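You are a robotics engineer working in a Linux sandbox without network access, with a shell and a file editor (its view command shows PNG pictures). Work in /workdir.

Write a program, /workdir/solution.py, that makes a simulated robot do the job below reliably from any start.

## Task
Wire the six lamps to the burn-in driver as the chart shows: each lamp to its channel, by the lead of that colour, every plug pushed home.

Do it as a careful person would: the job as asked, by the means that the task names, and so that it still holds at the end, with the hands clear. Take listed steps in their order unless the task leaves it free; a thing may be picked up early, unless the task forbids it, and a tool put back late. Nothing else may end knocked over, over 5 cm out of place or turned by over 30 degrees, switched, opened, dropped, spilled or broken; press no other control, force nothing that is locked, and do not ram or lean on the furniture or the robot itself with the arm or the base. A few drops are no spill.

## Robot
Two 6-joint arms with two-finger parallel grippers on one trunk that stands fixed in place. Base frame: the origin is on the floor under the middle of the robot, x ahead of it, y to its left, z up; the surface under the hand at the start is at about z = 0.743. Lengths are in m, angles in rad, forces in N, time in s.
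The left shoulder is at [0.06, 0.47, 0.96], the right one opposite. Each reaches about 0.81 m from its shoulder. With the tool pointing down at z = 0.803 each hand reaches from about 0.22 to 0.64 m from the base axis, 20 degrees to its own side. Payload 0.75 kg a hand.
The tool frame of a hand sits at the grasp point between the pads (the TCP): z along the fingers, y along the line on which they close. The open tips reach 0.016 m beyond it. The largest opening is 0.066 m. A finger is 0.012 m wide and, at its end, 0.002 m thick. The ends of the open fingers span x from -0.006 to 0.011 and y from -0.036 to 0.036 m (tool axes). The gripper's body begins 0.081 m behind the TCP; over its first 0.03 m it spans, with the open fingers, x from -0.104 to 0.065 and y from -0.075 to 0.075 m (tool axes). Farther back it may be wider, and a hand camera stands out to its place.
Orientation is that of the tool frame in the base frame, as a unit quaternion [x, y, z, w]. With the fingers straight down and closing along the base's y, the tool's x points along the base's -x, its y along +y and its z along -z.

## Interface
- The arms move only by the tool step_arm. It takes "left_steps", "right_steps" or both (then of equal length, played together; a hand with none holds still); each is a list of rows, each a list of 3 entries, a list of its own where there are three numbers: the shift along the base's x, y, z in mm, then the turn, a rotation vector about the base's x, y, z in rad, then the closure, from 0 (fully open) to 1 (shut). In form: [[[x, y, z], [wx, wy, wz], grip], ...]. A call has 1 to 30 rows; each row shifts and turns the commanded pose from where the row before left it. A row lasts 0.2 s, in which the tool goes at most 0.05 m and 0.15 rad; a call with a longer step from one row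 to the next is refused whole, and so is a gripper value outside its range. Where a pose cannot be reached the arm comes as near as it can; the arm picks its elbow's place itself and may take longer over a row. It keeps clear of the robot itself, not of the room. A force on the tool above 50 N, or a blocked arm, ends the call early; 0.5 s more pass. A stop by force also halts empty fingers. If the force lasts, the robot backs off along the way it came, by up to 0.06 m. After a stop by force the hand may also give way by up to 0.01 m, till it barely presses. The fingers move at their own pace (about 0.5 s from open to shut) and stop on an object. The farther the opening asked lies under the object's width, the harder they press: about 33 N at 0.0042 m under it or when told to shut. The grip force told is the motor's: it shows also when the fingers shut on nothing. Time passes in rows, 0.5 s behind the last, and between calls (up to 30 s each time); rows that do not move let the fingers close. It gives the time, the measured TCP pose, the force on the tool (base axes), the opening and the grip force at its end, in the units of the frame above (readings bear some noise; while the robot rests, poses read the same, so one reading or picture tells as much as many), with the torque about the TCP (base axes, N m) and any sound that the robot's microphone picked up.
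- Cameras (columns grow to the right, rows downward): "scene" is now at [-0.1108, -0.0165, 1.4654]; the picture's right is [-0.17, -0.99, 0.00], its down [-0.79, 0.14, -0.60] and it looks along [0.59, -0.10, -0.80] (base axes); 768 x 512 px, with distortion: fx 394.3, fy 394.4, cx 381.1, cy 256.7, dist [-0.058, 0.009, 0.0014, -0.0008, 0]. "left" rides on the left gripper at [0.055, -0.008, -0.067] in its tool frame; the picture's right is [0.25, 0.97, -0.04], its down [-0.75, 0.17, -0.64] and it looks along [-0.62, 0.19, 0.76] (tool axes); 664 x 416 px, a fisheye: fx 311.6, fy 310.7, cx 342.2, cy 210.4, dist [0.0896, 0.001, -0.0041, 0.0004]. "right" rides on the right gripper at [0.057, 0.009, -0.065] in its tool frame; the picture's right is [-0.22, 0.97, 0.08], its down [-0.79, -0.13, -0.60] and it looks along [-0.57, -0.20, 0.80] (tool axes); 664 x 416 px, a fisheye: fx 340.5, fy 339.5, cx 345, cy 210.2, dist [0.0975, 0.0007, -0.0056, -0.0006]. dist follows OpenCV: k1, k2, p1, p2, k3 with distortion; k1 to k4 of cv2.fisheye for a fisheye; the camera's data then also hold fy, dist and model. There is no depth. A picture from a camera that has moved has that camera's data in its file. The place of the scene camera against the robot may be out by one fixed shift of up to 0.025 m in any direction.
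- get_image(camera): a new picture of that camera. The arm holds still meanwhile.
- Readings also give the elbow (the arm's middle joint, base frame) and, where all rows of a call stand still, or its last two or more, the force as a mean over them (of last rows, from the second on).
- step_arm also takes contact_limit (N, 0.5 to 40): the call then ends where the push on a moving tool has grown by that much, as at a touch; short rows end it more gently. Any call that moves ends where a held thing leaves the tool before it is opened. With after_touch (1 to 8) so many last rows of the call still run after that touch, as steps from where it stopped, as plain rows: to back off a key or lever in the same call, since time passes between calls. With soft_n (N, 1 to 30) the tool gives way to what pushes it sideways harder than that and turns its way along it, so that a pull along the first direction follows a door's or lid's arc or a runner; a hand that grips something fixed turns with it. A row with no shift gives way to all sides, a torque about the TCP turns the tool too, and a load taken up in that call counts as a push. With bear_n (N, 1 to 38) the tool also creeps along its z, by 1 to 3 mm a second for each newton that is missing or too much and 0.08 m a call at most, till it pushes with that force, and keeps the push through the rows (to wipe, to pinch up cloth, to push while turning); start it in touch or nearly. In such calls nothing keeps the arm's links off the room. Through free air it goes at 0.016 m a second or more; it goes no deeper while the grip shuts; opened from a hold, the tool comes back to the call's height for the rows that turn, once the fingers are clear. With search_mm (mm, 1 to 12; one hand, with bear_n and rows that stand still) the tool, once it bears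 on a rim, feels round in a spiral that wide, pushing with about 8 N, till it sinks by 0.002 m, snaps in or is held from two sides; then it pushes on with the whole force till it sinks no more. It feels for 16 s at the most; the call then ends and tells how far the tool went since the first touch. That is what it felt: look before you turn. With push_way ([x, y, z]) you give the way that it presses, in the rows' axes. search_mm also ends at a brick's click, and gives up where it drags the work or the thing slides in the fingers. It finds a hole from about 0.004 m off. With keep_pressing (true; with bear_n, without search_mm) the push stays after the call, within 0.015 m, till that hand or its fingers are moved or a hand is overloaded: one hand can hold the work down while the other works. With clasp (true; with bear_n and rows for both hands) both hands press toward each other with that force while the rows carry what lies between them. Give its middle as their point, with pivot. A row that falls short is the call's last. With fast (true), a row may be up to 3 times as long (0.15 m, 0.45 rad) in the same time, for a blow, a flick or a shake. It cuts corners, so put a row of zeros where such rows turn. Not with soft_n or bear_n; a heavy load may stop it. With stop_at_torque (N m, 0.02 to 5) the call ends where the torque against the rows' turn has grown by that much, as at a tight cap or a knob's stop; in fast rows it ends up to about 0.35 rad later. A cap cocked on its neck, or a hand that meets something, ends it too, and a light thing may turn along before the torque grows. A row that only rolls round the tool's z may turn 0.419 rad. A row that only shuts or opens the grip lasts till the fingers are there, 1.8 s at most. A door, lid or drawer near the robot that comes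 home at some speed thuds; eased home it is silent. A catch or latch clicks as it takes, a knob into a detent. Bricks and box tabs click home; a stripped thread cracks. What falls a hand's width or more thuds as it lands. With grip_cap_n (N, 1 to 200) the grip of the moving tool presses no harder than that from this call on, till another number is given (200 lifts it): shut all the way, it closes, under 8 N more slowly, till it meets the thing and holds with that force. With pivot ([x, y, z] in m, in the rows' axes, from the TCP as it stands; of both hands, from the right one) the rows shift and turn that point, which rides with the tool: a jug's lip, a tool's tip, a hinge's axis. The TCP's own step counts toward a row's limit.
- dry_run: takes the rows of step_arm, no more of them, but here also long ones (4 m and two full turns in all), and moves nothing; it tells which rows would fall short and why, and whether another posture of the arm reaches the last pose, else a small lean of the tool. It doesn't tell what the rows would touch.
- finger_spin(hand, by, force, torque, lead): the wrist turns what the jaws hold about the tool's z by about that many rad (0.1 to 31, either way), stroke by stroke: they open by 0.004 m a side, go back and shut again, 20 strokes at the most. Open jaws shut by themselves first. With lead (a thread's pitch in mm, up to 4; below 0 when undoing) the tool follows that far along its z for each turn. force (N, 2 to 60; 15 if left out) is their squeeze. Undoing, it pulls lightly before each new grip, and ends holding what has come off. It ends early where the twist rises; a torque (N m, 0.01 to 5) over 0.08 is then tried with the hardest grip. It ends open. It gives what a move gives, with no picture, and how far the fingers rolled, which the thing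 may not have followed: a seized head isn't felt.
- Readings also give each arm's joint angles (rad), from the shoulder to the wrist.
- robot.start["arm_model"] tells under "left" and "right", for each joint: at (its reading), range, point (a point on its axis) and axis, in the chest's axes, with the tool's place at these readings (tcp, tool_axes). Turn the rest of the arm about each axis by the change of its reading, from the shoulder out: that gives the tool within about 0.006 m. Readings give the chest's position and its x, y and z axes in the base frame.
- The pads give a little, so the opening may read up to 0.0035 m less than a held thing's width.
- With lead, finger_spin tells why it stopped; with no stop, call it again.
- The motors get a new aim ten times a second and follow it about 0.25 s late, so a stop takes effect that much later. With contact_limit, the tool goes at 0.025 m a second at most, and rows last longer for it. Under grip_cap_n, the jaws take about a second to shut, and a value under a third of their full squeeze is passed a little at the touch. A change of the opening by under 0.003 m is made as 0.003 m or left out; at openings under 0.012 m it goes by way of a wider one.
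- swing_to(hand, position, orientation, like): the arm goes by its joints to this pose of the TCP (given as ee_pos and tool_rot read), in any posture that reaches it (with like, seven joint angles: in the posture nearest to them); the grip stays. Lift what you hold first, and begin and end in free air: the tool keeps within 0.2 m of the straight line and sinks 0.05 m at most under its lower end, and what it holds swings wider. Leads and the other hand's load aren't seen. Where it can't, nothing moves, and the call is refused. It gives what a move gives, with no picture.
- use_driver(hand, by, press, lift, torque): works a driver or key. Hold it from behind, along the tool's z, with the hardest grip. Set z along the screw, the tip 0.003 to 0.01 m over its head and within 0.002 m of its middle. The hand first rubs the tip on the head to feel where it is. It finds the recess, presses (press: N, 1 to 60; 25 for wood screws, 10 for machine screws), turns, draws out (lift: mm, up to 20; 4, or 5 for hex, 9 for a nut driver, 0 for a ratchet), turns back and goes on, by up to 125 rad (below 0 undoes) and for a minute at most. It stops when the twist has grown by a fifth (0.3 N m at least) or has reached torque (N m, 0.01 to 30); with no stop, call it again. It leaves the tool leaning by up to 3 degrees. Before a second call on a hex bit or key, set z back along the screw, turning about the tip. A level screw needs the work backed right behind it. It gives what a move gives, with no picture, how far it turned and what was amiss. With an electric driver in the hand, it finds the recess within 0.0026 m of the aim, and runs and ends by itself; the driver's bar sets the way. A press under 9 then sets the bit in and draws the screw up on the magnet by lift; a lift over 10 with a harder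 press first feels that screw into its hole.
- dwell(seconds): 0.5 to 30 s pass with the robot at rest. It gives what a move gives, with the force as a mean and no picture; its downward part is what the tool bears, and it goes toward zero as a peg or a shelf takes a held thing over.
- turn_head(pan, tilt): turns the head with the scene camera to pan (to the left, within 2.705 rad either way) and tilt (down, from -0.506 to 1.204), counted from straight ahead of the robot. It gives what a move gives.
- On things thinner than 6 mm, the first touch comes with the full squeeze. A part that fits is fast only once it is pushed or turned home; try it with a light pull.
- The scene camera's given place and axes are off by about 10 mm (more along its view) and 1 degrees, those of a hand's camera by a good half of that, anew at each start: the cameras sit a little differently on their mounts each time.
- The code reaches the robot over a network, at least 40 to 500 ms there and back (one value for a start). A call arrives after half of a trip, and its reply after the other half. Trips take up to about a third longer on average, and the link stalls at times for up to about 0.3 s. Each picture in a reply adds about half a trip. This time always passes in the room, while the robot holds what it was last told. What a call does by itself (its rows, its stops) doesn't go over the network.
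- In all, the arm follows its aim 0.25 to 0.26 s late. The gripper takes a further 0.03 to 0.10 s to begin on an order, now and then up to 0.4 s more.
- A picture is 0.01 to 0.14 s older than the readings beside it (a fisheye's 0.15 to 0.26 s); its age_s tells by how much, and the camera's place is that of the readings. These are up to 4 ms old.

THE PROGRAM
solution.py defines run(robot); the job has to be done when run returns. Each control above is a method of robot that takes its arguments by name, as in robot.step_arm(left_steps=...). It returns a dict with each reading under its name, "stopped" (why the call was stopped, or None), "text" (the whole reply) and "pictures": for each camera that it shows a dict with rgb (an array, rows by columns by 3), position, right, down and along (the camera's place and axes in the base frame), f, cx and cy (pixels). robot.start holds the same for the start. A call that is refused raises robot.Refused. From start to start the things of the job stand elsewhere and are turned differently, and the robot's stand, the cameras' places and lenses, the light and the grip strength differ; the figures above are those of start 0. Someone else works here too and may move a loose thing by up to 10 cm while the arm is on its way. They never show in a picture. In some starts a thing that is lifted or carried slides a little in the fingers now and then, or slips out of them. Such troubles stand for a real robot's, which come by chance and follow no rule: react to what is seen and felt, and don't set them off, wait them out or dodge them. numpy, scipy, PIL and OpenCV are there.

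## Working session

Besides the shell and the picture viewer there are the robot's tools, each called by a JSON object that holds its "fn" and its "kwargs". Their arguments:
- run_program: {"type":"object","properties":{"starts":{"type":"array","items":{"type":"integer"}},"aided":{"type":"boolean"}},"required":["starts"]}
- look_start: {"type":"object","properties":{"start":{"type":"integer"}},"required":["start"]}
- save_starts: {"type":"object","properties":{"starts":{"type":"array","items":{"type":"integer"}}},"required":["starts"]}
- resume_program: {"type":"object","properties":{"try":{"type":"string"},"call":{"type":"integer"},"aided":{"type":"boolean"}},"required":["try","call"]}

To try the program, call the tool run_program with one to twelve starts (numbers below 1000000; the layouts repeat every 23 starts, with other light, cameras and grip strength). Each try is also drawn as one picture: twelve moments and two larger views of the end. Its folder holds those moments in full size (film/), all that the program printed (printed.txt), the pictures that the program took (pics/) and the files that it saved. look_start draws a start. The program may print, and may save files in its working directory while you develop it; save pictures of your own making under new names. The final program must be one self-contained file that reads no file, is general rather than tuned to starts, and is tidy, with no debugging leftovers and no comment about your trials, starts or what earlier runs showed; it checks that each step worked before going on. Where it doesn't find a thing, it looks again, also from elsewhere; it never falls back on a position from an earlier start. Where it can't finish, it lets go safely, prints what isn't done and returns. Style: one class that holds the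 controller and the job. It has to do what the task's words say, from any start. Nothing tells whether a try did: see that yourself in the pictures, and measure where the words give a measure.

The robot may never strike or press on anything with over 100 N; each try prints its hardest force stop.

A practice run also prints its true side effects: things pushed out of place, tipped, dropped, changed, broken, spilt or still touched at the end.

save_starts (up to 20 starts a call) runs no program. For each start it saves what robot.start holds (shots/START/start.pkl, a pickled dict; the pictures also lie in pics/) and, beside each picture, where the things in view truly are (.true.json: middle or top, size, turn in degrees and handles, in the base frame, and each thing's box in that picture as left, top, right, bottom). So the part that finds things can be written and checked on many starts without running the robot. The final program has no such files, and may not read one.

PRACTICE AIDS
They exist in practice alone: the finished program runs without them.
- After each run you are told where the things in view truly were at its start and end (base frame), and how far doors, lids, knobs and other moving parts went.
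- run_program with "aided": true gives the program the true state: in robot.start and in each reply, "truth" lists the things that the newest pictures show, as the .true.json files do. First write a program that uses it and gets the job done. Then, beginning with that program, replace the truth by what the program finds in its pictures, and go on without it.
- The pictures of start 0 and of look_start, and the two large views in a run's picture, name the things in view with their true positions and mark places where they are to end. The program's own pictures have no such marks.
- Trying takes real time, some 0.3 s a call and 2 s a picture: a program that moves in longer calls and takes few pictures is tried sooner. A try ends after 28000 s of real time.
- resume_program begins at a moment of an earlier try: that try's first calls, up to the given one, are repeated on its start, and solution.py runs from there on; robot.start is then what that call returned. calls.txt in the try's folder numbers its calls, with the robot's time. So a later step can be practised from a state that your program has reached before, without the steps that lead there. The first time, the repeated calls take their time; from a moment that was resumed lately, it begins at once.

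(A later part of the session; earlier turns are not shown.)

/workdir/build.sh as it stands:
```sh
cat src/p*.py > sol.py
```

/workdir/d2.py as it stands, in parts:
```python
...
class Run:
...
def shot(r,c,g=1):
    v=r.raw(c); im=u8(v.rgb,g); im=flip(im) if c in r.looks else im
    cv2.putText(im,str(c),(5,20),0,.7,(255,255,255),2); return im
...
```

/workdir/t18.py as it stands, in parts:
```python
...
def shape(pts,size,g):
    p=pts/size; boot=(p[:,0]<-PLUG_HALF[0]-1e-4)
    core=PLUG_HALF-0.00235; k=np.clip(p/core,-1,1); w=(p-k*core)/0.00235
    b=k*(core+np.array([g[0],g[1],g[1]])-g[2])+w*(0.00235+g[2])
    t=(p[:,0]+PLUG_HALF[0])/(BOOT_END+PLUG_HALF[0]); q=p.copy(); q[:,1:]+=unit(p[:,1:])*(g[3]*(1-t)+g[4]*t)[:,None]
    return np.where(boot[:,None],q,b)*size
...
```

```bash
cd /workdir && export OMP_NUM_THREADS=1 OPENBLAS_NUM_THREADS=1; head -8 runs/022_start77/out.txt | cut -c1-200; python3 lg.py 023_start83 | cut -c1-260;  python3 - <<'E'
from d2 import *
r=Run('022_start77')
print([(n,q['left_opening'],q['left_contact_force']) for n,(name,k,q) in enumerate(r.L[:12]) if 'left_opening' in q])
cs=list(r.looks)
a=np.hstack([cv2.resize(shot(r,c),None,fx=.75,fy=.75) for c in cs[:2]]); j=cv2.imread(sorted(glob.glob('runs/022_start77/job*.jpg'))[0])
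cv2.imwrite('v/a.png',np.vstack([a,j[:,:a.shape[1]]]))
E
```

```text
3    LOOPED 0.0259
18 plugs o67(-257,-49,0.0) g82(-147,107,1.5) w69(-136,-20,1.1) missing 1
18 JOB left green D 0.0 1.17 0.5 [-147  105   13 1484    0 -151] False
21    refit 0.94 0.47 False [3.6 0.1 -3.8 23.6 -126.0 136.3]
21    blocked [0.0 1.1 0.1] 0.5
23    refit 0.93 0.06 False [6.2 2.1 -4.7 3.9 -426.3 -148.4]
23    blocked [0.0 0.9 0.1] 0.5
30 FAILED
== 023_start83
2 inspect 6 1.0 [-1.8 -0.4 -0.1] True
17 l white 6 a0.0 c0.55 t0.5 (-35,-95,14) s5.8 pin[6.9,-0.5,-0.8]r-0.25/0.562 7.4/10 7.4/27 7.4/26 8.9/14 10.5/27* seat10.6/28 i6:1.0[0.0,0.0]
50 r orange F a0.0 c0.74 t0.55 (-232,-118,1648) s11.2 pin[0.7,0.0,0.6]r0.0/0.435 1.9/18 2.7/20 4.6/28 6.4/29 9.4/35* seat9.4/35 iF:1.0[-0.4,-0.1]
79 END ['1', '2', '3', '4', '5', 'A', 'C'] 0 0
[(0, 0.0022, [14.0, -15.4, -2.0]), (1, 0.013, [9.3, -8.1, -2.8]), (2, 0.0187, [1.0, 7.1, -9.6]), (3, 0.0259, [9.6, -9.6, -5.6]), (4, 0.0158, [-1.9, 3.3, -8.3]), (5, 0.0158, [0.0, 1.0, -8.2]), (6, 0.0655, [-17.8, 22.9, -4.5]), (8, 0.0655, [14.3, -12.9, 0.3]), (10, 0.0655, [13.6, -6.0, -2.0])]
```

View /workdir/v/a.png

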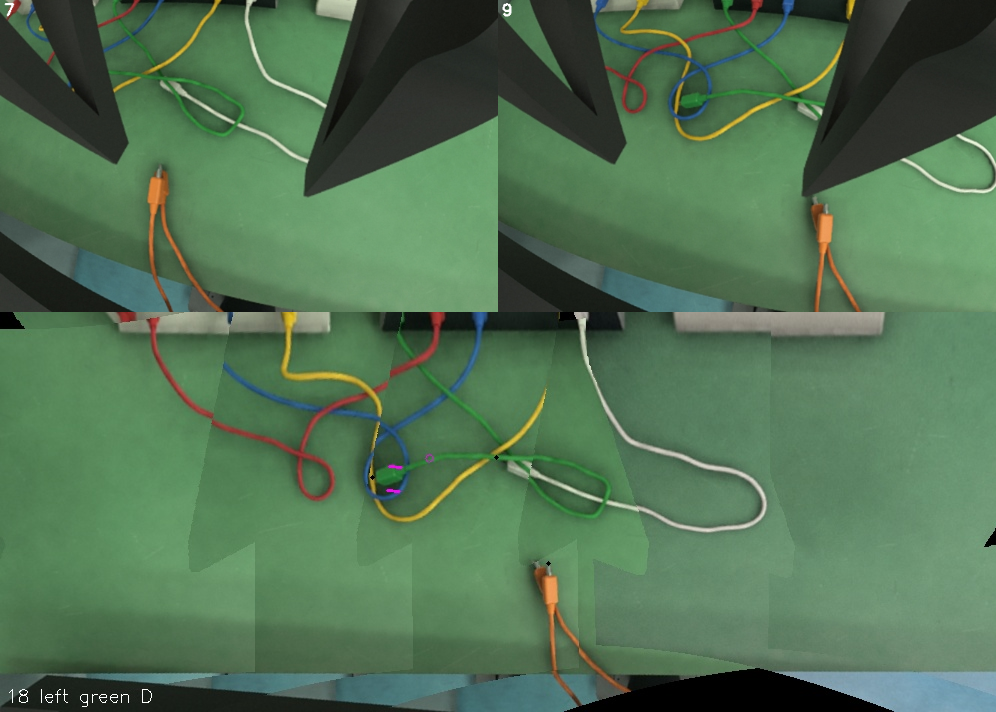

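```bash
cd /workdir && ls && sh build.sh && python3 fin.py && python3 chk.py final.py && wc -l final.py && cat fin.py
```

```text
D.pkl
ba.pkl
ba.py
ba2.pkl
ba2.py
base0.py
build.sh
chk.py
d2.py
deck.pkl
dev.py
e.py
e2.py
e3.py
e4.py
e5.py
ed.py
ex
ex.py
exp0.py
fin.py
final.py
lg.py
lib.py
mkglyph.py
mont.py
pics
rec.py
reg0.pkl
reg23.pkl
res.py
runs
scenes.pkl
shots
sol.py
solution.py
src
src_013
src_014
src_015
src_018
src_020
src_old
start0
t1.py
t10.py
t11.py
t12.py
t13.py
t14.py
t15.py
t16.py
t17.py
t18.py
t19.py
t2.py
t20.py
t21.py
t22.py
t23.py
t24.py
t25.py
t26.py
t27.py
t3.py
t30.py
t31.py
t32.py
t33.py
t34.py
t35.py
t36.py
t4.py
t40.py
t41.py
t42.py
t43.py
t44.py
t45.py
t46.py
t47.py
t48.py
t49.py
t5.py
t50.py
t51.py
t52.py
t53.py
t54.py
t55.py
t56.py
t57.py
t58.py
t59.py
t6.py
t60.py
t61.py
t62.py
t63.py
t64.py
t65.py
t66.py
t7.py
t8.py
t9.py
v
1614 lines
read only ['Refused', 'T', 'add', 'all', 'any', 'append', 'as_euler', 'as_matrix', 'as_rotvec', 'astype', 'copy', 'discard', 'get', 'get_image', 'intersection', 'isalpha', 'isdigit', 'items', 'join', 'max', 'mean', 'min', 'pop', 'query', 'reshape', 'shape', 'split', 'start', 'step_arm', 'sum', 'tolist', 'turn_head', 'update', 'values']
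never read ['__init__'] ['_']
job. ['along', 'arm', 'arrived', 'cost', 'grip', 'grips', 'handle', 'held', 'others', 'planned', 'plug', 'roll', 'socket', 'spot', 'tolerance']
1613 final.py
# builds final.py from src: drops the note/record statements and adds run()
import ast,glob
s=''.join(open(p).read() for p in sorted(glob.glob('src/p*.py')))
drop=set()
for n in ast.walk(ast.parse(s)):
    if isinstance(n,ast.Expr) and isinstance(n.value,ast.Call) and getattr(n.value.func,'attr','') in('note','record'):
        drop|=set(range(n.lineno-1,n.end_lineno))
s='\n'.join(l for i,l in enumerate(s.split('\n')) if i not in drop).rstrip('\n')+'\n\n\ndef run(robot):\n    Wiring(robot).run()\n'
ast.parse(s); open('final.py','w').write(s)
for i,l in enumerate(s.split('\n')):
    if len(l)>120: print(i+1,len(l),l)
print(len(s.split('\n')),'lines')
```

```bash
cd /workdir && cat src/p8_plan.py
```

```text
    # ------------------------------------------------------------ finding the leads

    def sockets_of(self, colour):
        return [name for name in self.chart if self.chart[name] == colour]

    def empty_sockets(self, colour):
        return [name for name in self.sockets_of(colour) if name not in self.home and name not in self.hanging]

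    def plugged_colours(self):
        return [colour for colour in COLOURS if len(self.empty_sockets(colour)) < 2]

    def survey(self, x, z, lean):
        """Adds a row of views across the bench, with the loose plugs and the cables that they show."""
        for arm in sorted(self.arms, key=lambda arm: arm.parked):
            inner, outer = self.from_base([[0.33, 0.04 * arm.side, 0.8]])[0, 1], 0.36 * arm.side
            row = np.linspace(inner, outer, int(abs(outer - inner) / z) + 2)
            arm.grip = 0.0
            for y in row[::-1] if arm.parked else row:
                self.travel(arm, [x, y, z, 0, 0, lean])
                view = self.look(arm, spans=())
                sort_colours(view, arm.white)
                view.plugs = [plug for colour in COLOURS if self.empty_sockets(colour)
                              for plug in find_plugs(view, colour, self.size, np.array([x + 0.08, y]), 0.23)]
                mark_cables(view, [plug for plug in view.plugs if plug.score > 0.6], self.size)
                del view.rgb, view.grey, view.masks, view.lights, view.bench
                self.views.append(view)

    def loose_plugs(self, guess):
        """The best seen plugs of each colour, as many as are not in a socket; with guess, also doubtful ones."""
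        def doubt(plug):
            missed = sum(job.plug.colour == plug.colour and np.linalg.norm(job.planned[:3, 3] - plug.place) < 0.025
                         for job in self.failures)
            return np.linalg.norm(plug.place - plug.eye) - plug.score + 0.1 * missed

        seen = [plug for view in self.views for plug in view.plugs if abs(plug.place[1]) < 0.52]
        seen = distinct(sorted(seen, key=doubt))
        plugs = []
        for colour in COLOURS:
            empty = self.empty_sockets(colour)
            own = [plug for plug in seen if plug.colour == colour][:len(empty) + guess]
            for plug in own:
                plug.cable = cable_of(self.views, plug, self.size)
            known = [plug.place for plug in own if plug.score > 0.85]
            known += [self.socket(name) for name in self.sockets_of(colour) if name not in empty]
            if guess and len(known) < 2:
                own += filter(None, [cable_end(self.views, colour, known)])
            plugs += own
        return plugs

    def inspect(self, arm, name):
        """Looks whether a socket is empty, has its plug home or has it hanging in it."""
        arm.grip, colour, socket, seat = 0.0, self.chart[name], self.socket(name), self.seat(name)[:3, 3]
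        height, roll, lean = (0.1, 0, 0.12) if name.isalpha() else (0.09, -0.3 * arm.side, 0.38)
        for back in (0, 0.015, 0.03):
            self.travel(arm, [-0.035 - back, socket[1], height, 0, roll, lean + 4 * back])
            view = self.look(arm)
            if view.sighting:
                break
        sort_colours(view, arm.white)
        view.slopes = slopes(view.grey, 1.2, 5)
        out, droop, yaw = np.vstack([grid([-0.002, 0, 0.002], [0], [0]),
                                     grid([0.004, 0.007], [0, 0.15, 0.3, 0.45], [-0.25, 0, 0.25])]).T
        plugs = pose(socket, np.c_[0 * out, -droop, yaw]) @ pose(seat - socket - np.outer(out, [1, 0, 0]))
        _, plug = match_plug(view, colour, plugs, grid([0], [-0.001, 0, 0.001], [0]), self.size)
        plug = fit_plug(view, colour, plug, [0.002, 0.001, 0.0003, 0.2, 0.02, 0.05], self.size)
        short = seat[0] - on_level(plug.eye, plug.place, seat[2])[0]
        self.note("inspect", name, round(plug.score, 2), np.r_[-short, (plug.place - seat)[1:]] * 1000, bool(view.sighting))
        self.unsure.discard(name)
        self.home.discard(name)
        self.hanging.pop(name, None)
        if plug.score < 0.45 or short > max(SHORTFALLS):
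            self.seatings[name] = 0
        if plug.score > 0.45 and short < SHORTFALLS[min(self.seatings[name], 2)]:
            self.home.add(name)
        elif plug.score > 0.55:
            plug.socket, self.hanging[name] = name, plug

    def inspect_unsure(self):
        for arm in sorted(self.arms, key=lambda arm: arm.parked):
            for name in sorted(self.unsure, key=lambda name: SOCKETS[name] * arm.side, reverse=arm.parked):
                if min(arm.reach[name].values()) < np.inf:
                    self.inspect(arm, name)

    # ------------------------------------------------------------ choosing what to do next

    def best_roll(self, arm, socket, grip, most):
        """How awkward it is to push a plug home in this grip, stretching so far at most, and with which roll.

        A stretched arm reads its joints' friction as a large force, and is stopped before it has pushed hard enough.
        """
        rolls = -arm.side * np.linspace(0, 0.5, 6)
        tools = self.seat(socket) @ pose(turn=np.outer(rolls, [1, 0, 0])) @ grip
        stretches = self.stretch(arm, tools)
        costs = 0.5 * np.abs(rolls) + 15 * np.maximum(stretches - 0.53, 0)
        for i in np.argsort(costs):
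            if stretches[i] < most and self.can_take(arm, tools[i]):
                return costs[i], rolls[i]
        return np.inf, None

    def learn_reach(self, arm):
        """For each socket and lean of the grip, how awkward it is for the arm; infinite where it doesn't reach."""
        arm.reach = {name: {lean: self.best_roll(arm, name, stance_pose([0, 0, 0, 0, 0, lean]), 0.57)[0]
                            for lean in FIRM_LEANS} for name in SOCKETS}

    def socket_costs(self, arm, socket, others):
        """For each firm grip, what speaks against this arm filling the socket now: its reach, pushes that failed,
        and the other plugs on which the lead might come to lie."""
        y = self.socket(socket)[1]
        toward = np.sign(sum(self.socket(name)[1] - y for name in self.sockets_of(self.chart[socket])))
        buried = sum(ramp(plug.place[0], -0.17, -0.08) for plug in others
                     if -0.05 < (plug.place[1] - y) * toward < 0.12)
        failed = sum(job.arm is arm and job.socket == socket and job.arrived for job in self.failures)
        return np.array([arm.reach[socket][lean] for lean in FIRM_GRIPS.leans]) + 1.5 * buried + 0.8 * failed

    def offers(self, arm, plug, others, handle, grips, costs, socket=None, along=0.0):
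        """The few best jobs in which this arm takes a lead at the handle, so far along from its plug."""
        tools = handle @ grips.poses
        usable = np.flatnonzero((self.stretch(arm, tools) < 0.595) & np.isfinite(costs + grips.costs))
        usable = usable[self.has_room(arm, tools[usable]) | bool(plug.socket)]
        if not len(usable):
            return []
        tools, costs, tried = tools[usable], (costs + grips.costs)[usable], np.zeros(len(usable))
        blocked = clutter(self.views, plug.colour, self.plugged_colours(), others, tools, grips.gap)
        blocked *= plug.socket is None
        for job in self.failures:
            near = np.exp(-np.sum((job.planned - handle)[:3, 3] ** 2) / 0.015 ** 2) * (job.plug.colour == plug.colour)
            alike = np.exp(-np.sum((job.planned @ job.grip - tools)[:, :3, :3] ** 2, (1, 2)) / 0.2)
            tried += near * (0.5 + 0.4 * alike + 0.6 * (job.socket == socket))
        costs += (6 if along else 3.5) * blocked + tried + 0.1 * arm.parked
        costs += 8 * np.maximum(self.stretch(arm, tools) - 0.56, 0)
        return [SimpleNamespace(arm=arm, plug=plug, others=others, planned=handle, handle=handle,
                                grips=grips, grip=grips.poses[usable[i]], socket=socket, along=along, cost=costs[i],
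                                tolerance=blocked[i] + 0.5 + 0.2 * tried[i], arrived=False)
                for i in np.argsort(costs)[:12]]

    def offers_for(self, plug, others):
        """Jobs that plug this plug in, and jobs that only move it to where that can be done.

        A plug that hangs in its socket is pushed on from behind its body, where it can't slip through the fingers.
        If that has failed, it is drawn out and set in anew.
        """
        body = unrolled(plug.pose)
        if plug.socket:
            failed = sum(job.plug.socket == plug.socket for job in self.failures)
            grips = SOCKET_GRIPS if failed % 2 and not self.seatings[plug.socket] else BOOT_GRIPS
            return [job for arm in self.arms for job in self.offers(
                arm, plug, others, body, grips, self.socket_costs(arm, plug.socket, []).min(), plug.socket)]
        cost = -2 * plug.place[0] + 3 * max(0.8 - plug.score, 0)
        urgency = ramp(plug.place[0], -0.14, -0.06)
        moves = [colour == plug.colour for colour, _ in self.spots]
        fills = [(arm, socket, self.socket_costs(arm, socket, others))
                 for arm in self.arms for socket in self.empty_sockets(plug.colour)]
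        moving = cost + 1.0 + 0.25 * sum(moves) + (1 - 0.9 * urgency) * min(costs.min() for _, _, costs in fills)
        jobs = []
        if plug.score:
            for arm, socket, costs in fills:
                jobs += self.offers(arm, plug, others, body, FIRM_GRIPS, costs + cost - 0.5 * any(moves[-1:]), socket)
            for arm in self.arms:
                jobs += self.offers(arm, plug, others, body, BODY_GRIPS, moving)
        for pieces in cable_pieces(plug, others):
            for along, handle in pieces:
                dragging = moving + 0.5 + 8 * along + 20 * max(along - 0.2, 0) * (plug.colour in self.plugged_colours())
                if jobs and min(job.cost for job in jobs) < dragging - 1:
                    break
                for arm in self.arms:
                    jobs += self.offers(arm, plug, others, handle, CABLE_GRIPS, dragging, None, along)
            if jobs:
                break
        # Plugs near the rig go before leads hang over them, and of those the most awkward first.
        head_start = urgency * (1 + 1.2 * min([job.cost for job in jobs] + [6]))
        for job in jobs:
            job.cost -= head_start
        return jobs

    def tautness(self, start, places):
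        """How taut the wired leads that loop round a start get, if they are drawn along to each of the places."""
        behind = cables_at(self.views, start - grid(np.arange(0, 0.1, 0.003), [0], [0])).max(0)
        loops = [self.sockets_of(colour) for colour, shown in zip(COLOURS, behind)
                 if shown > 0.5 and not self.empty_sockets(colour)]
        spans = [sum(np.linalg.norm(places - self.socket(name), axis=1) for name in loop) for loop in loops]
        return sum(ramp(span, LEAD_LENGTH - 0.01, LEAD_LENGTH + 0.04) for span in spans)

    def find_spot(self, job):
        """Where the tool can put the lead down so that its plug lies free, in reach of an arm that can plug it in."""
        colour = job.plug.colour
        trials = grid(np.arange(-0.33, -0.09, 0.012), np.arange(-0.42, 0.43, 0.012),
                      [CABLE_HEIGHT if job.along else PLUG_HEIGHT], [0, -0.5, 0.5, -1, 1])
        places, yaws = trials[:, :3], trials[:, 3]
        costs = 0.3 * np.abs(yaws) + 3 * np.abs(np.linalg.norm(places - job.handle[:3, 3], axis=1) - 0.05)
        if job.along < 0.07:  # the plug is lifted along
            plugs = yawed(places + job.along * heading(yaws), yaws)
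        else:  # it is dragged once the cable is taut
            back = job.plug.place - places
            way = np.arctan2(back[:, 1], back[:, 0])
            plugs = yawed(places + heading(way) * np.minimum(np.linalg.norm(back, axis=1), job.along)[:, None], way)
            yaws = yaws + way
            costs += 8 * np.abs(places[:, 0] + 0.24)
        foreign = np.delete(cables_at(self.views, BENCH), list(COLOURS).index(colour), 1).max(1)
        taken = KDTree(np.vstack([BENCH[(foreign > 0.4) | (foreign < 0)], np.zeros(3)]))
        axes = carry(plugs, grid([-0.015, 0, 0.012], [0], [0]))
        room = np.minimum(taken.query(axes)[0], plug_distance(job.others, axes)).min(1)
        stretches = [self.stretch(arm, plugs @ FIRM_GRIPS.poses[0]) for arm in self.arms]
        costs += np.min([3 * ramp(stretches[arm.index], 0.5, 0.6) ** 2 + 5 * np.maximum(stretches[arm.index] - 0.6, 0)
                         + self.socket_costs(arm, name, []).min()
                         for arm in self.arms for name in self.sockets_of(colour) if name not in self.home], 0)
        costs += 3 * ramp(room, 0.04, 0.005) ** 2 + 0.25 * np.abs(wrapped(yaws - yaw_of(job.handle)))
        costs += 40 * np.maximum(plugs[:, 0, 3] + 0.16, 0)
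        costs += 40 * np.maximum(0.29 - self.to_base(plugs[:, :3, 3])[:, 0], 0)
        for other, place in self.spots:
            costs += (other == colour) * ramp(np.linalg.norm(places - place, axis=1), 0.06, 0)
        costs += 3 * self.tautness(job.handle[:3, 3], places) * bool(job.along)
        tools = yawed(places, yaws) @ job.grip
        usable = self.stretch(job.arm, tools) < 0.58
        for name in self.home.intersection(self.sockets_of(colour)):
            span = max(0.8 * (LEAD_LENGTH - job.along), np.linalg.norm(job.handle[:3, 3] - self.socket(name)))
            usable &= np.linalg.norm(places - self.socket(name), axis=1) < span
        tools = tools[usable][np.argsort(costs[usable])[:1000]]
        return next((tool for tool in tools[self.has_room(job.arm, tools)][:100] if self.can_take(job.arm, tool)), None)

    def choose_job(self):
        """Looks at the bench more and more closely, till there is a job that is good enough."""
        self.views = []
        for lookout, limit in zip(LOOKOUTS, (5, 5, np.inf)):
            self.survey(*lookout)
            plugs = self.loose_plugs(guess=limit == np.inf)
            self.note("plugs", *(f"{p.colour[0]}{p.score * 100:.0f}({p.place[0] * 1000:.0f},{p.place[1] * 1000:.0f},{yaw_of(p.pose):.1f})" for p in plugs), "missing", 12 - len(plugs) - len(self.home) - len(self.hanging))
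            jobs = [job for plug in plugs + list(self.hanging.values())
                    for job in self.offers_for(plug, [other for other in plugs if other is not plug])]
            for job in sorted(jobs, key=lambda job: job.cost)[:100]:
                if job.cost < limit and self.can_take(job.arm, job.handle @ job.grip):
                    job.spot = None if job.socket else self.find_spot(job)
                    if job.socket or job.spot is not None:
                        return job
        return None

    # ------------------------------------------------------------ handling the leads

    def refit(self, job):
        """Finds the job's handle anew from close by. Tells whether it can still be taken as planned."""
        arm, colour = job.arm, job.plug.colour
        view = self.look(arm)
        sort_colours(view, arm.white)
        if job.along:
            mark_cables(view, [], self.size)
            handle = refit_cable(view, colour, job.handle)
        else:
            shifts = grid(range(-8, 9), range(-8, 9), [-3, 0, 3, 8, 14]) * 0.0015
            yaws, was = yaw_of(job.handle) + np.linspace(-0.45, 0.45, 7), -np.arcsin(job.plug.pose[2, 0])
            eye, place = job.plug.eye, job.plug.place
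            fits = [(place_plug(view, colour, eye, place, yaws + np.pi * flipped, pitch, shifts, self.size),
                     flipped, 0.15 * flipped + 0.1 * abs(pitch - was))
                    for flipped in (False, True) for pitch in (0, was if was > 0.4 else TIPPED)]
            plug, flipped, _ = max(fits, key=lambda fit: fit[0].score - fit[2])
            mark_cables(view, [plug], self.size)
            handle = unrolled(plug.pose) @ yawed(np.zeros(3), np.pi * flipped)
            self.note("   refit", round(plug.score, 2), round(-plug.pose[2, 0], 2), flipped, to_six(inv(job.handle) @ plug.pose) * 1000)
            if plug.score < 0.5 or flipped and job.socket:
                return False
            job.plug = plug
        if handle is None:
            return False
        job.handle = handle
        grips = pose(grid([0, -0.003, 0.003], [0], [0])) @ job.grip
        blocked = clutter([view], colour, [], [], handle @ grips, job.grips.gap) + [0, 0.1, 0.15]
        blocked[~self.has_room(arm, pose([-0.003, 0, 0.003]) @ handle @ grips)] = np.inf
        job.grip = grips[np.argmin(blocked)]
        self.note("   blocked", blocked, round(job.tolerance, 2))
        return blocked.min() < job.tolerance

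    def holds(self, job):
        least, largest = job.grips.widths
        return least < job.arm.opening / self.size < largest

    def pick(self, job):
        """Takes the lead at the job's handle. Tells whether it is in the fingers."""
        arm = job.arm
        arm.grip = closure(job.grips.gap)
        if not self.travel(arm, raised(self.stance(arm, job.handle @ job.grip), 0.052)):
            return False
        for height, within in ((0.022, 0.008), (0, 0.0025)):
            if not (job.plug.socket or self.refit(job)):
                return False
            if not self.settle(arm, raised(self.stance(arm, job.handle @ job.grip), height), within):
                return False
        if job.along:  # a cable is gripped with the fingertips just on the bench
            self.move(arm, raised(self.stance(arm), -0.005), pace=0.01)
            self.move(arm, raised(self.stance(arm), 0.0002), pace=0.01)
        job.held = inv(self.tool(arm)) @ job.handle
        self.set_opening(arm, 0)
        self.note("   shut", arm.opening)
        return self.holds(job)

    def check_hold(self, job, at_socket=False):
        """Looks where the hand is and how the plug sits in it. Tells whether it can be plugged in like that."""
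        arm, colour = job.arm, job.plug.colour
        view = self.look(arm)
        sort_colours(view, arm.white)
        near_finger = fingers(arm.opening, [FINGER_END])[int(arm.mount[1, 3] < 0)]
        view.camera, view.hidden = arm.mount, cover(view, inv(arm.mount), [near_finger], 2)
        view.slopes = slopes(view.grey, 1.2, 5)
        lean = np.arctan2(job.held[2, 0], -job.held[0, 0])
        squared = pose(job.held[:3, 3] * [1, 0, 1], [0, np.pi + lean, 0])
        _, slid = match_plug(view, colour, squared @ pose(turn=grid([0], np.linspace(-0.48, 0.48, 13), [0])),
                             grid(range(-12, 13), [0], range(-8, 9)) * 0.001, self.size)
        stayed, slid = (fit_plug(view, colour, plug, [0.002, 0.001, 0.002, 0.01, pitch, 0.02], self.size)
                        for plug, pitch in ((squared, 0.01), (slid, 0.05)))
        plug = slid if slid.score > max(stayed.score + 0.1, 0.75) else stayed
        job.held = plug.pose
        along, _, above, _, _, lean = self.stance(arm, inv(job.held))
        self.note("   held", round(stayed.score, 2), round(slid.score, 2), self.stance(arm, inv(job.held)) * 1000, bool(view.sighting), arm.opening)
        showing = [colour for colour in COLOURS if colour != "white" or job.socket.isdigit()]
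        if at_socket and lead_across(view, job.held, showing, self.size):
            self.note("DRAPED")
            return False
        return self.holds(job) and plug.score > 0.5 and -0.012 < along < 0.005 and above < 0.0045 and 0.28 < lean < 0.68

    def pin(self, job):
        """The tip of the held plug's pin, from the mouth of its socket."""
        return (self.tool(job.arm) @ job.held @ pose([PIN_TIP * self.size, 0, 0]))[:3, 3] - self.socket(job.socket)

    def aim(self, job, depth):
        """The stance that has the held plug's pin so deep in its socket."""
        plug = pose(self.socket(job.socket) + [depth - PIN_TIP * self.size, 0, 0], [job.roll, 0, 0])
        return self.stance(job.arm, plug @ inv(job.held))

    def push_home(self, job):
        """Pushes harder and harder till the plug snaps in or slips, and eases off. Tells whether it stays in."""
        def push(force):
            return self.press(arm, self.aim(job, self.pin(job)[0] + 0.001), force, tip)

        arm, tip = job.arm, carry(job.held, np.array([[PIN_TIP * self.size, 0, 0]]))[0]
        self.snapped = False
        self.note("   pin", self.pin(job) * 1000, "roll", round(job.roll, 2), "stretch", round(float(self.stretch(arm, self.tool(arm))), 3))
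        for force in range(4, 29 if self.seatings[job.socket] else 37, 4):
            pressed = push(force)
            self.note("   push", force, round(self.pin(job)[0] * 1000, 1), round(arm.force), self.snapped)
            depth = self.pin(job)[0]
            if self.snapped or not pressed or depth > 0.0125 or force >= 20 and depth < 0.0015:
                break
        if self.snapped and pressed and arm.force < 44:
            pressed = push(15)
            self.note("   seat", round(self.pin(job)[0] * 1000, 1), round(arm.force))
        for easing in (10, 2) if pressed else ():
            self.press(arm, self.stance(arm), easing, tip)
        if self.snapped or self.seatings[job.socket]:
            self.seatings[job.socket] += 1
        return self.snapped or force >= 12 and depth > 0.0075 * self.size

    def bring(self, job):
        """Draws the held plug's pin from under any lead, lifts it and takes it before its socket."""
        arm = job.arm
        drawn = pose([0, 0, 0.002] - 0.014 * heading(yaw_of(job.handle))) @ self.tool(arm)
        stance = self.stance(arm, drawn if self.has_room(arm, drawn) else None)
        if not self.move(arm, stance, raised(stance, 0.045)) or not self.check_hold(job):
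            return False
        _, job.roll = self.best_roll(arm, job.socket, inv(job.held), 0.595)
        return job.roll is not None and self.travel(arm, raised(self.aim(job, -0.036), 0.02), self.aim(job, -0.024))

    def plug_in(self, job):
        """Sets the held plug into its socket and pushes it home. Tells whether it stays in."""
        arm = job.arm
        job.roll = self.stance(arm)[4]
        job.held = job.held @ pose(turn=[job.roll, 0, 0])
        job.arrived = bool(job.plug.socket) or self.bring(job)
        if job.grips is BOOT_GRIPS:
            self.push_home(job)
            return True
        for _ in range(4 * job.arrived):
            if not (self.move(arm, self.aim(job, -0.018), pace=0.01) and self.check_hold(job)
                    and self.move(arm, self.aim(job, -0.01), pace=0.005) and self.check_hold(job, at_socket=True)
                    and all(self.move(arm, self.aim(job, depth), pace=0.005) for depth in (-0.005, 0.0005))):
                return False
            if np.linalg.norm(self.pin(job)[1:]) < 0.002 and self.push_home(job):
                return True
            self.note("   AGAIN", self.pin(job) * 1000)
        return False

    def let_go(self, arm):
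        """Opens the fingers and lifts them clear; given room, they open wide so that no plug rides up in them.

        If that is hindered, a lead loops round them: they narrow again and slip out of it upward.
        """
        self.set_opening(arm, GAP)
        self.move(arm, raised(self.stance(arm), 0.02))
        stance, height = self.stance(arm), 0.085
        if self.has_room(arm, pose([0.02, 0, 0]) @ self.tool(arm)):
            self.set_opening(arm, 0.055)
            if arm.opening < 0.053 or np.linalg.norm((self.stance(arm) - stance)[:3]) > 0.006:
                self.note("   LOOPED", arm.opening)
                self.set_opening(arm, 0.014)
                stance, height = self.stance(arm), stance[2] + 0.08
        self.move(arm, raised(stance, max(height - stance[2], 0)))

    def put_down(self, job):
        """Lays the held lead down on the job's spot. Tells whether it got there."""
        stance = self.stance(job.arm, job.spot)
        self.spots.append((job.plug.colour, stance[:3]))
        return self.travel(job.arm, raised(stance, 0.015)) and self.move(job.arm, raised(stance, 0.001), pace=0.01)

    def put_back(self, job):
        """Lays a plug that didn't go home on the bench again, if it is still in the fingers."""
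        if job.arrived and not self.move(job.arm, self.aim(job, -0.04), pace=0.01):
            return
        job.spot = self.find_spot(job)
        if job.spot is not None and job.arm.opening > 0.001:
            self.put_down(job)

    def do(self, job):
        arm = job.arm
        done = self.pick(job)
        if done and job.socket:
            done = self.plug_in(job)
            if not done:
                self.put_back(job)
            self.unsure.add(job.socket)
        elif done:
            done = self.put_down(job)
        self.let_go(arm)
        self.unsure.update(self.hanging)
        self.inspect_unsure()
        if not (job.socket in self.home if job.socket else done):
            self.failures.append(job)
            self.note("FAILED")

    def wire(self):
        """Does one job after another, till a last look at every socket finds all plugs home."""
        for arm in self.arms:
            self.learn_reach(arm)
        idle = 0
        for _ in range(90):
            job = self.choose_job()
            if job:
                self.record(job)
                self.do(job)
            idle = 0 if job else idle + 1
            if idle or len(self.home) == len(SOCKETS):
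                self.unsure.update(SOCKETS)
                self.inspect_unsure()
            if idle > 1 or len(self.home) == len(SOCKETS):
                return

    def run(self):
        try:
            if self.survey_rig() and all(self.learn_arm(arm) for arm in self.arms[::-1]):
                self.wire()
        except self.robot.Refused as refusal:
            print("The robot refused a call:", refusal)
            for arm in self.arms:
                if not arm.parked:
                    self.let_go(arm)
        for arm in self.arms:
            self.park(arm)
        missing = sorted(set(SOCKETS) - self.home)
        print("Not done: no plug is home in " + ", ".join(missing) if missing else "All twelve plugs are home.")
```

```bash
cd /workdir && cat src/p7_job.py
```

```text
class Wiring:
    """The controller and the job."""

    def __init__(self, robot):
        self.robot = robot
        self.arms = [SimpleNamespace(name=name, side=side, index=index, chain=make_chain(robot.start, name), grip=0.0,
                                     lead=np.zeros(6), sightings=[], fix=np.eye(4), parked=False)
                     for index, (name, side) in enumerate(HANDS.items())]
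        self.expected = np.r_[0, 0, 0, 0, 1.0, np.zeros(48)]
        self.numbers = self.expected.copy()
        self.chart = {}  # socket: colour
        self.home = set()  # the sockets that have their plug
        self.hanging = {}  # socket: a plug that is in it, but not home
        self.unsure = set()  # the sockets that have to be looked at
        self.seatings = Counter()  # socket: how often its plug was pushed home since it snapped in
        self.snapped = False
        self.views = []  # of the bench as it is now
        self.failures = []  # jobs that went wrong
        self.spots = []  # where leads were put down: colour, place
        self.take_readings(robot.start)

    # ------------------------------------------------------------ where the hands are

    @property
    def size(self):
        return self.numbers[4]

    def take_readings(self, reply):
        self.stopped = reply.get("stopped")
        self.snapped |= "snap" in str(reply.get("heard"))
        if "pop" in str(reply.get("heard")):
            self.unsure |= self.home
        for arm in self.arms:
            told = pose(reply[arm.name + "_ee_pos"], Rotation.from_quat(reply[arm.name + "_tool_rot"]).as_rotvec())
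            rough = np.array(reply[arm.name + "_joint angles"])[JOINTS]
            arm.joints = solve(lambda joints: to_six(inv(told) @ forward(arm.chain, joints)) / READING_NOISE,
                               rough, np.full(6, 0.0006), rough, rounds=1, soft=1e3)[0]
            arm.opening = reply[arm.name + "_opening"]
            arm.force = np.linalg.norm(reply[arm.name + "_contact_force"])

    def true_pose(self, arm, joints, part=np.eye(4), numbers=None):
        """Where the tool, or a part on it, truly is in the rig frame at these joint readings.

        The numbers are the rig's place, turn and size, and for each arm the joints' offsets, their sag under the
        hand's weight, their errors of scale, and the twist of the hand on the wrist.
        """
        numbers = self.numbers if numbers is None else numbers
        offset, sag, gain, twist = np.split(numbers[..., 5 + 24 * arm.index:29 + 24 * arm.index], 4, -1)
        bent = joints + offset + sag * gravity_levers(arm.chain, joints) + gain * np.sin(joints - USUAL_POSTURE)
        return inv(yawed(numbers[..., :3], numbers[..., 3])) @ forward(arm.chain, bent) @ from_six(twist) @ part

    def from_base(self, points):
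        return carry(inv(yawed(self.numbers[:3], self.numbers[3])), np.array(points, float))

    def to_base(self, points):
        return carry(yawed(self.numbers[:3], self.numbers[3]), np.array(points, float))

    def socket(self, name):
        return sized(np.array([[0, SOCKETS[name], SOCKET_HEIGHT]]), self.size)[0]

    def seat(self, name):
        """The pose of a plug that is home in a socket."""
        return pose(self.socket(name) - [PLUG_HALF[0] * self.size, 0, 0])

    def tool(self, arm):
        return arm.fix @ self.true_pose(arm, arm.joints)

    def stance(self, arm, tool=None):
        """The stance for a pose of the tool; by default the present one."""
        tool = self.tool(arm) if tool is None else tool
        yaw, roll, pitch = Rotation.from_matrix(tool[:3, :3]).as_euler("ZXY")
        yaw = wrapped(yaw + 0.9 * arm.side) - 0.9 * arm.side
        return np.r_[carry(tool, PINCH[None])[0], yaw, roll, wrapped(np.pi - pitch)]

    def posture(self, arm, stance, near=None):
        """Joint readings for a stance, or None if it is out of reach."""
        if near is None:
            ahead, aside, _ = self.to_base([stance[:3]])[0] - arm.chain.points[0]
            waist = -arm.side * np.arctan2(aside, ahead)
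            near = [waist, 0.6, 1.6, 0, 0.9, wrapped(waist + arm.side * (stance[3] + self.numbers[3]))]
        return inverse(lambda joints: arm.fix @ self.true_pose(arm, joints), stance_pose(stance), near)

    def can_take(self, arm, tool):
        """Whether the arm has a sound posture for this pose of the tool."""
        joints = self.posture(arm, self.stance(arm, tool))
        if joints is None or meets_deck(carry(forward(arm.chain, joints), arm.points)):
            return False
        return np.all((JOINT_LOW < wrapped(joints)) & (wrapped(joints) < JOINT_HIGH))

    def stretch(self, arm, tools):
        """How far the wrist is from the shoulder, for a stack of tool poses."""
        wrist = carry(inv(arm.chain.tool), arm.chain.points[4:5])
        return np.linalg.norm(self.to_base(carry(tools, wrist))[..., 0, :] - arm.chain.points[1], axis=-1)

    def has_room(self, arm, tools):
        """For a stack of tool poses: whether the hand keeps off the rig, its plugs, the bench and the robot's deck."""
        points = carry(tools, arm.points)
        x, y, z = np.moveaxis(points, -1, 0)
        hits = (x > -0.006) & (z < np.where(np.abs(y) < 0.14, 0.105, 0.145)) | (x > 0.1) | (np.abs(y) > 0.56)
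        hits |= (z < 0.008) & (arm.points[:, 2] < -0.02)
        for name in self.home:
            hits |= (x > -0.052) & (z < 0.056) & (np.abs(y - self.socket(name)[1]) < 0.018)
        return ~hits.any(-1) & ~meets_deck(self.to_base(points))

    # ------------------------------------------------------------ moving

    def command(self, arm, aims, rest):
        """Takes the motors' aim through these joint angles. Tells whether that ran without a stop."""
        rows = []
        for aim in aims:
            before, after = forward(arm.chain, np.array([arm.aim, aim]))
            shift, turn = (after - before)[:3, 3] * 1000, to_six(after @ inv(before))[3:]
            parts = int(max(np.linalg.norm(shift) / 49, np.linalg.norm(turn) / 0.148)) + 1
            rows += [[(shift / parts).tolist(), (turn / parts).tolist(), arm.grip]] * parts
            arm.aim = aim
        rows += [[[0, 0, 0], [0, 0, 0], arm.grip]] * rest
        for first in range(0, len(rows), 30):
            self.take_readings(self.robot.step_arm(**{arm.name + "_steps": rows[first:first + 30]}))
            if self.stopped:
                arm.aim, arm.lead = arm.joints, np.zeros(6)
                return False
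        return True

    def drive(self, arm, path, rest):
        """Plays a path of joint readings. Each joint is commanded ahead by what its friction holds back."""
        arm.aim, last, aims = arm.joints + arm.lead, arm.joints, []
        for joints in path:
            arm.lead = np.clip(arm.lead + FRICTION * (joints - last) / 0.0006, -FRICTION, FRICTION)
            aims.append(joints + arm.lead)
            last = joints
        return self.command(arm, aims, rest)

    def unwound(self, arm, stance):
        """The stance with its yaw counted on from the present one, the way round that the wrist can turn."""
        stance, joints = np.array(stance, float), self.posture(arm, stance)
        if joints is not None:
            yaw = self.stance(arm)[3] + arm.side * (wrapped(joints[5]) - arm.joints[5])
            stance[3] = yaw + wrapped(stance[3] - yaw)
        return stance

    def move(self, arm, *stances, pace=0.04):
        """Goes through the stances on straight lines, by pace a row. Tells whether that ran without a stop."""
        here, joints, path = self.stance(arm), arm.joints, []
        for stance in stances:
            change = self.unwound(arm, stance) - here
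            length = max(np.linalg.norm(change[:3]), 0.28 * np.linalg.norm(change[3:]))
            count = int(max(1.57 * length / pace, np.sqrt(length / 0.002))) + 1
            for share in np.sin(np.arange(1, count + 1) / count * np.pi / 2) ** 2:
                found = self.posture(arm, here + share * change, joints)
                if found is not None:
                    joints = np.clip(found, arm.chain.limits[:, 0] + 0.025, arm.chain.limits[:, 1] - 0.025)
                    path.append(joints)
            here = here + change
        arm.parked = False
        return self.drive(arm, path, rest=1 if pace > 0.02 else 2)

    def travel(self, arm, stance, *further):
        """Goes up, across and down to a stance, as low as the hand has room, with the other arm out of the way."""
        self.park(self.arms[1 - arm.index])
        ends = self.stance(arm), self.unwound(arm, stance)
        for height in (0.068, 0.1, 0.13, 0.16, 0.19):
            route = [raised(end, max(height - end[2], 0)) for end in ends]
            if self.has_room(arm, stance_pose(np.linspace(*route, 20)))[1:-1].all():
                break
        return self.move(arm, *route, stance, *further)

    def settle(self, arm, stance, within):
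        """Goes the last bit to a stance, and corrects it. Tells whether the hand came about that near."""
        for slack in (1, 1.2, 1.4, 1.6):
            if not self.move(arm, stance, pace=0.01):
                return False
            if np.linalg.norm((self.stance(arm) - stance)[:3]) < slack * within:
                return True
            if arm.force > 30:
                break
        return False

    def press(self, arm, stance, force, point):
        """Aims at a stance with the motors wound up so that this point of the tool pushes straight along x."""
        joints = self.posture(arm, stance, arm.joints)
        behind = self.posture(arm, stance - [0.001, 0, 0, 0, 0, 0], arm.joints)
        if joints is None or behind is None:
            return False
        depths = self.true_pose(arm, joints + np.vstack([np.zeros(6), 1e-5 * np.eye(6)]), pose(point))[:, 0, 3]
        arm.lead = FRICTION * np.clip((joints - behind) / 0.0002, -1, 1) * np.clip(force / 4, -1, 1)
        aim = joints + arm.lead + force * (depths[1:] - depths[0]) / 1e-5 / STIFFNESS
        return self.command(arm, np.linspace(arm.aim, aim, 5)[1:], rest=2)

    def set_opening(self, arm, opening):
        arm.grip = closure(opening)
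        self.drive(arm, [], rest=2)

    def park(self, arm):
        if not arm.parked:
            arm.grip = 0.0
            self.move(arm, np.r_[self.from_base([[0.27, 0.4 * arm.side, 1.02]])[0], -self.numbers[3], 0, 0])
            arm.parked = True

    # ------------------------------------------------------------ looking

    def picture(self, arm):
        view = make_view(self.robot.get_image(camera=arm.name)["pictures"][arm.name])
        view.opening = arm.opening
        return view

    def look(self, arm, spans=(0.008, 0.02), aheads=(0,)):
        """A picture of a hand camera with its pose in the rig frame. Where the rig shows, that corrects the arm.

        The camera is sought within the spans of where it should be, or of places so far ahead of that.
        """
        view = self.picture(arm)
        view.hidden = cover(view, inv(arm.mount), fingers(arm.opening), 4)
        modelled = self.true_pose(arm, arm.joints, arm.mount)
        tries = (locate_camera(view, pose([x, 0, 0]) @ modelled, self.size, span) for x in aheads for span in spans)
        view.sighting = next(filter(None, tries), None)
        arm.fix = np.eye(4)
        if view.sighting:
            weight = inv(view.sighting.doubt + ARM_PLAY)
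            arm.sightings.append((arm.joints, view.sighting.camera, view.sighting.size, np.linalg.cholesky(weight).T))
            self.calibrate()
            modelled = self.true_pose(arm, arm.joints, arm.mount)
            error = np.r_[to_six(inv(modelled) @ view.sighting.camera), view.sighting.size - self.size]
            arm.fix = modelled @ from_six(ARM_PLAY @ weight @ error) @ inv(modelled)
        view.camera = arm.fix @ modelled
        return view

    def calibrate(self):
        """Fits the rig's place and the arms' errors to all sightings of the rig."""
        records = [(arm, *map(np.array, zip(*arm.sightings))) for arm in self.arms if arm.sightings]

        def residuals(stack):
            errors = [weights @ np.dstack([to_six(inv(seen) @ self.true_pose(arm, joints, arm.mount, stack[:, None])),
                                           stack[:, 4:5] - sizes])[..., None]
                      for arm, joints, seen, sizes, weights in records]
            return np.hstack([error.reshape(len(stack), -1) for error in errors])

        arm_spread = np.r_[0.02, 0.02, 0.02, 0.05, 0.04, 0.05, [0.04] * 6, [0.012] * 6, [0.003] * 3, [0.015] * 3]
        spread = np.r_[0.03, 0.03, 0.015, 0.02, 0.02, arm_spread, arm_spread]
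        self.numbers = solve(residuals, self.numbers, spread, self.expected, soft=3.0)[0]

    def survey_rig(self):
        """Finds the rig and reads the chart with the scene camera, the arms out of its way."""
        for arm in self.arms:
            self.park(arm)
        for pan, tilt in ((0.1, 0.8), (0.4, 0.8), (-0.2, 0.8), (0.1, 0.6), (0.1, 1.0)):
            self.take_readings(self.robot.turn_head(pan=pan, tilt=tilt))
            view = make_view(self.robot.get_image(camera="scene")["pictures"]["scene"])
            score, rig = find_rig(view, 0.743)
            if score > 0.6:
                self.expected[:5] = self.numbers[:5] = rig
                self.chart = read_chart(view, inv(yawed(rig[:3], rig[3])) @ view.told)
                if self.chart:
                    return True
        return False

    def learn_arm(self, arm):
        """Finds the camera's place on the hand, then the arm's errors and the camera's white from views of the rig."""
        def at(base_y, x, z, yaw, roll, lean):
            y = np.clip(self.from_base([[0.45, base_y * arm.side, 0.8]])[0, 1], -0.3, 0.3)
            return [x, y, z, yaw * arm.side, roll * arm.side, lean]

        self.park(self.arms[1 - arm.index])
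        mounts = []
        for stance in (at(0.2, -0.24, 0.18, 0, 0, -0.1), at(0.3, -0.26, 0.16, 0, 0, -0.4),
                       at(0.1, -0.2, 0.2, 0, 0, 0.2)):
            self.move(arm, stance)
            views = []
            for opening in (0.016, 0.038, 0.066):
                self.set_opening(arm, opening)
                views.append(self.picture(arm))
            mounts.append(fit_mount(views, inv(forward(arm.chain, arm.joints)) @ views[-1].told))
            self.note("mount", round(mounts[-1][1], 2))
            if mounts[-1][1] > 0.4:
                break
        arm.mount, _ = max(mounts, key=lambda mount: mount[1])
        arm.points = hand_points(arm.mount)
        views = []
        for stance in (at(0.17, -0.14, 0.13, 0, 0, 0.35), at(0.28, -0.1, 0.08, 0, 0, 0.3),
                       at(0.05, -0.085, 0.07, 0, -0.3, 0.45), at(0.1, -0.16, 0.07, -0.9, 0, 0.45),
                       at(0.2, -0.2, 0.09, 0.6, 0, 0.3), at(0.12, -0.11, 0.1, 0, 0, 0.4),
                       at(0.24, -0.13, 0.1, -0.4, 0, 0.4), at(0.33, -0.12, 0.09, 0.3, 0, 0.4)):
            if len(arm.sightings) < 5:
                self.move(arm, stance if arm.sightings else [min(stance[0], -0.14), *stance[1:]])
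                views.append(self.look(arm, (0.021, 0.05) if arm.sightings else (0.05,), (0, 0.03, -0.03)))
        arm.white = find_white(views, self.size)
        self.note("sightings", [bool(v.sighting) for v in views])
        return len(arm.sightings) >= 3
```

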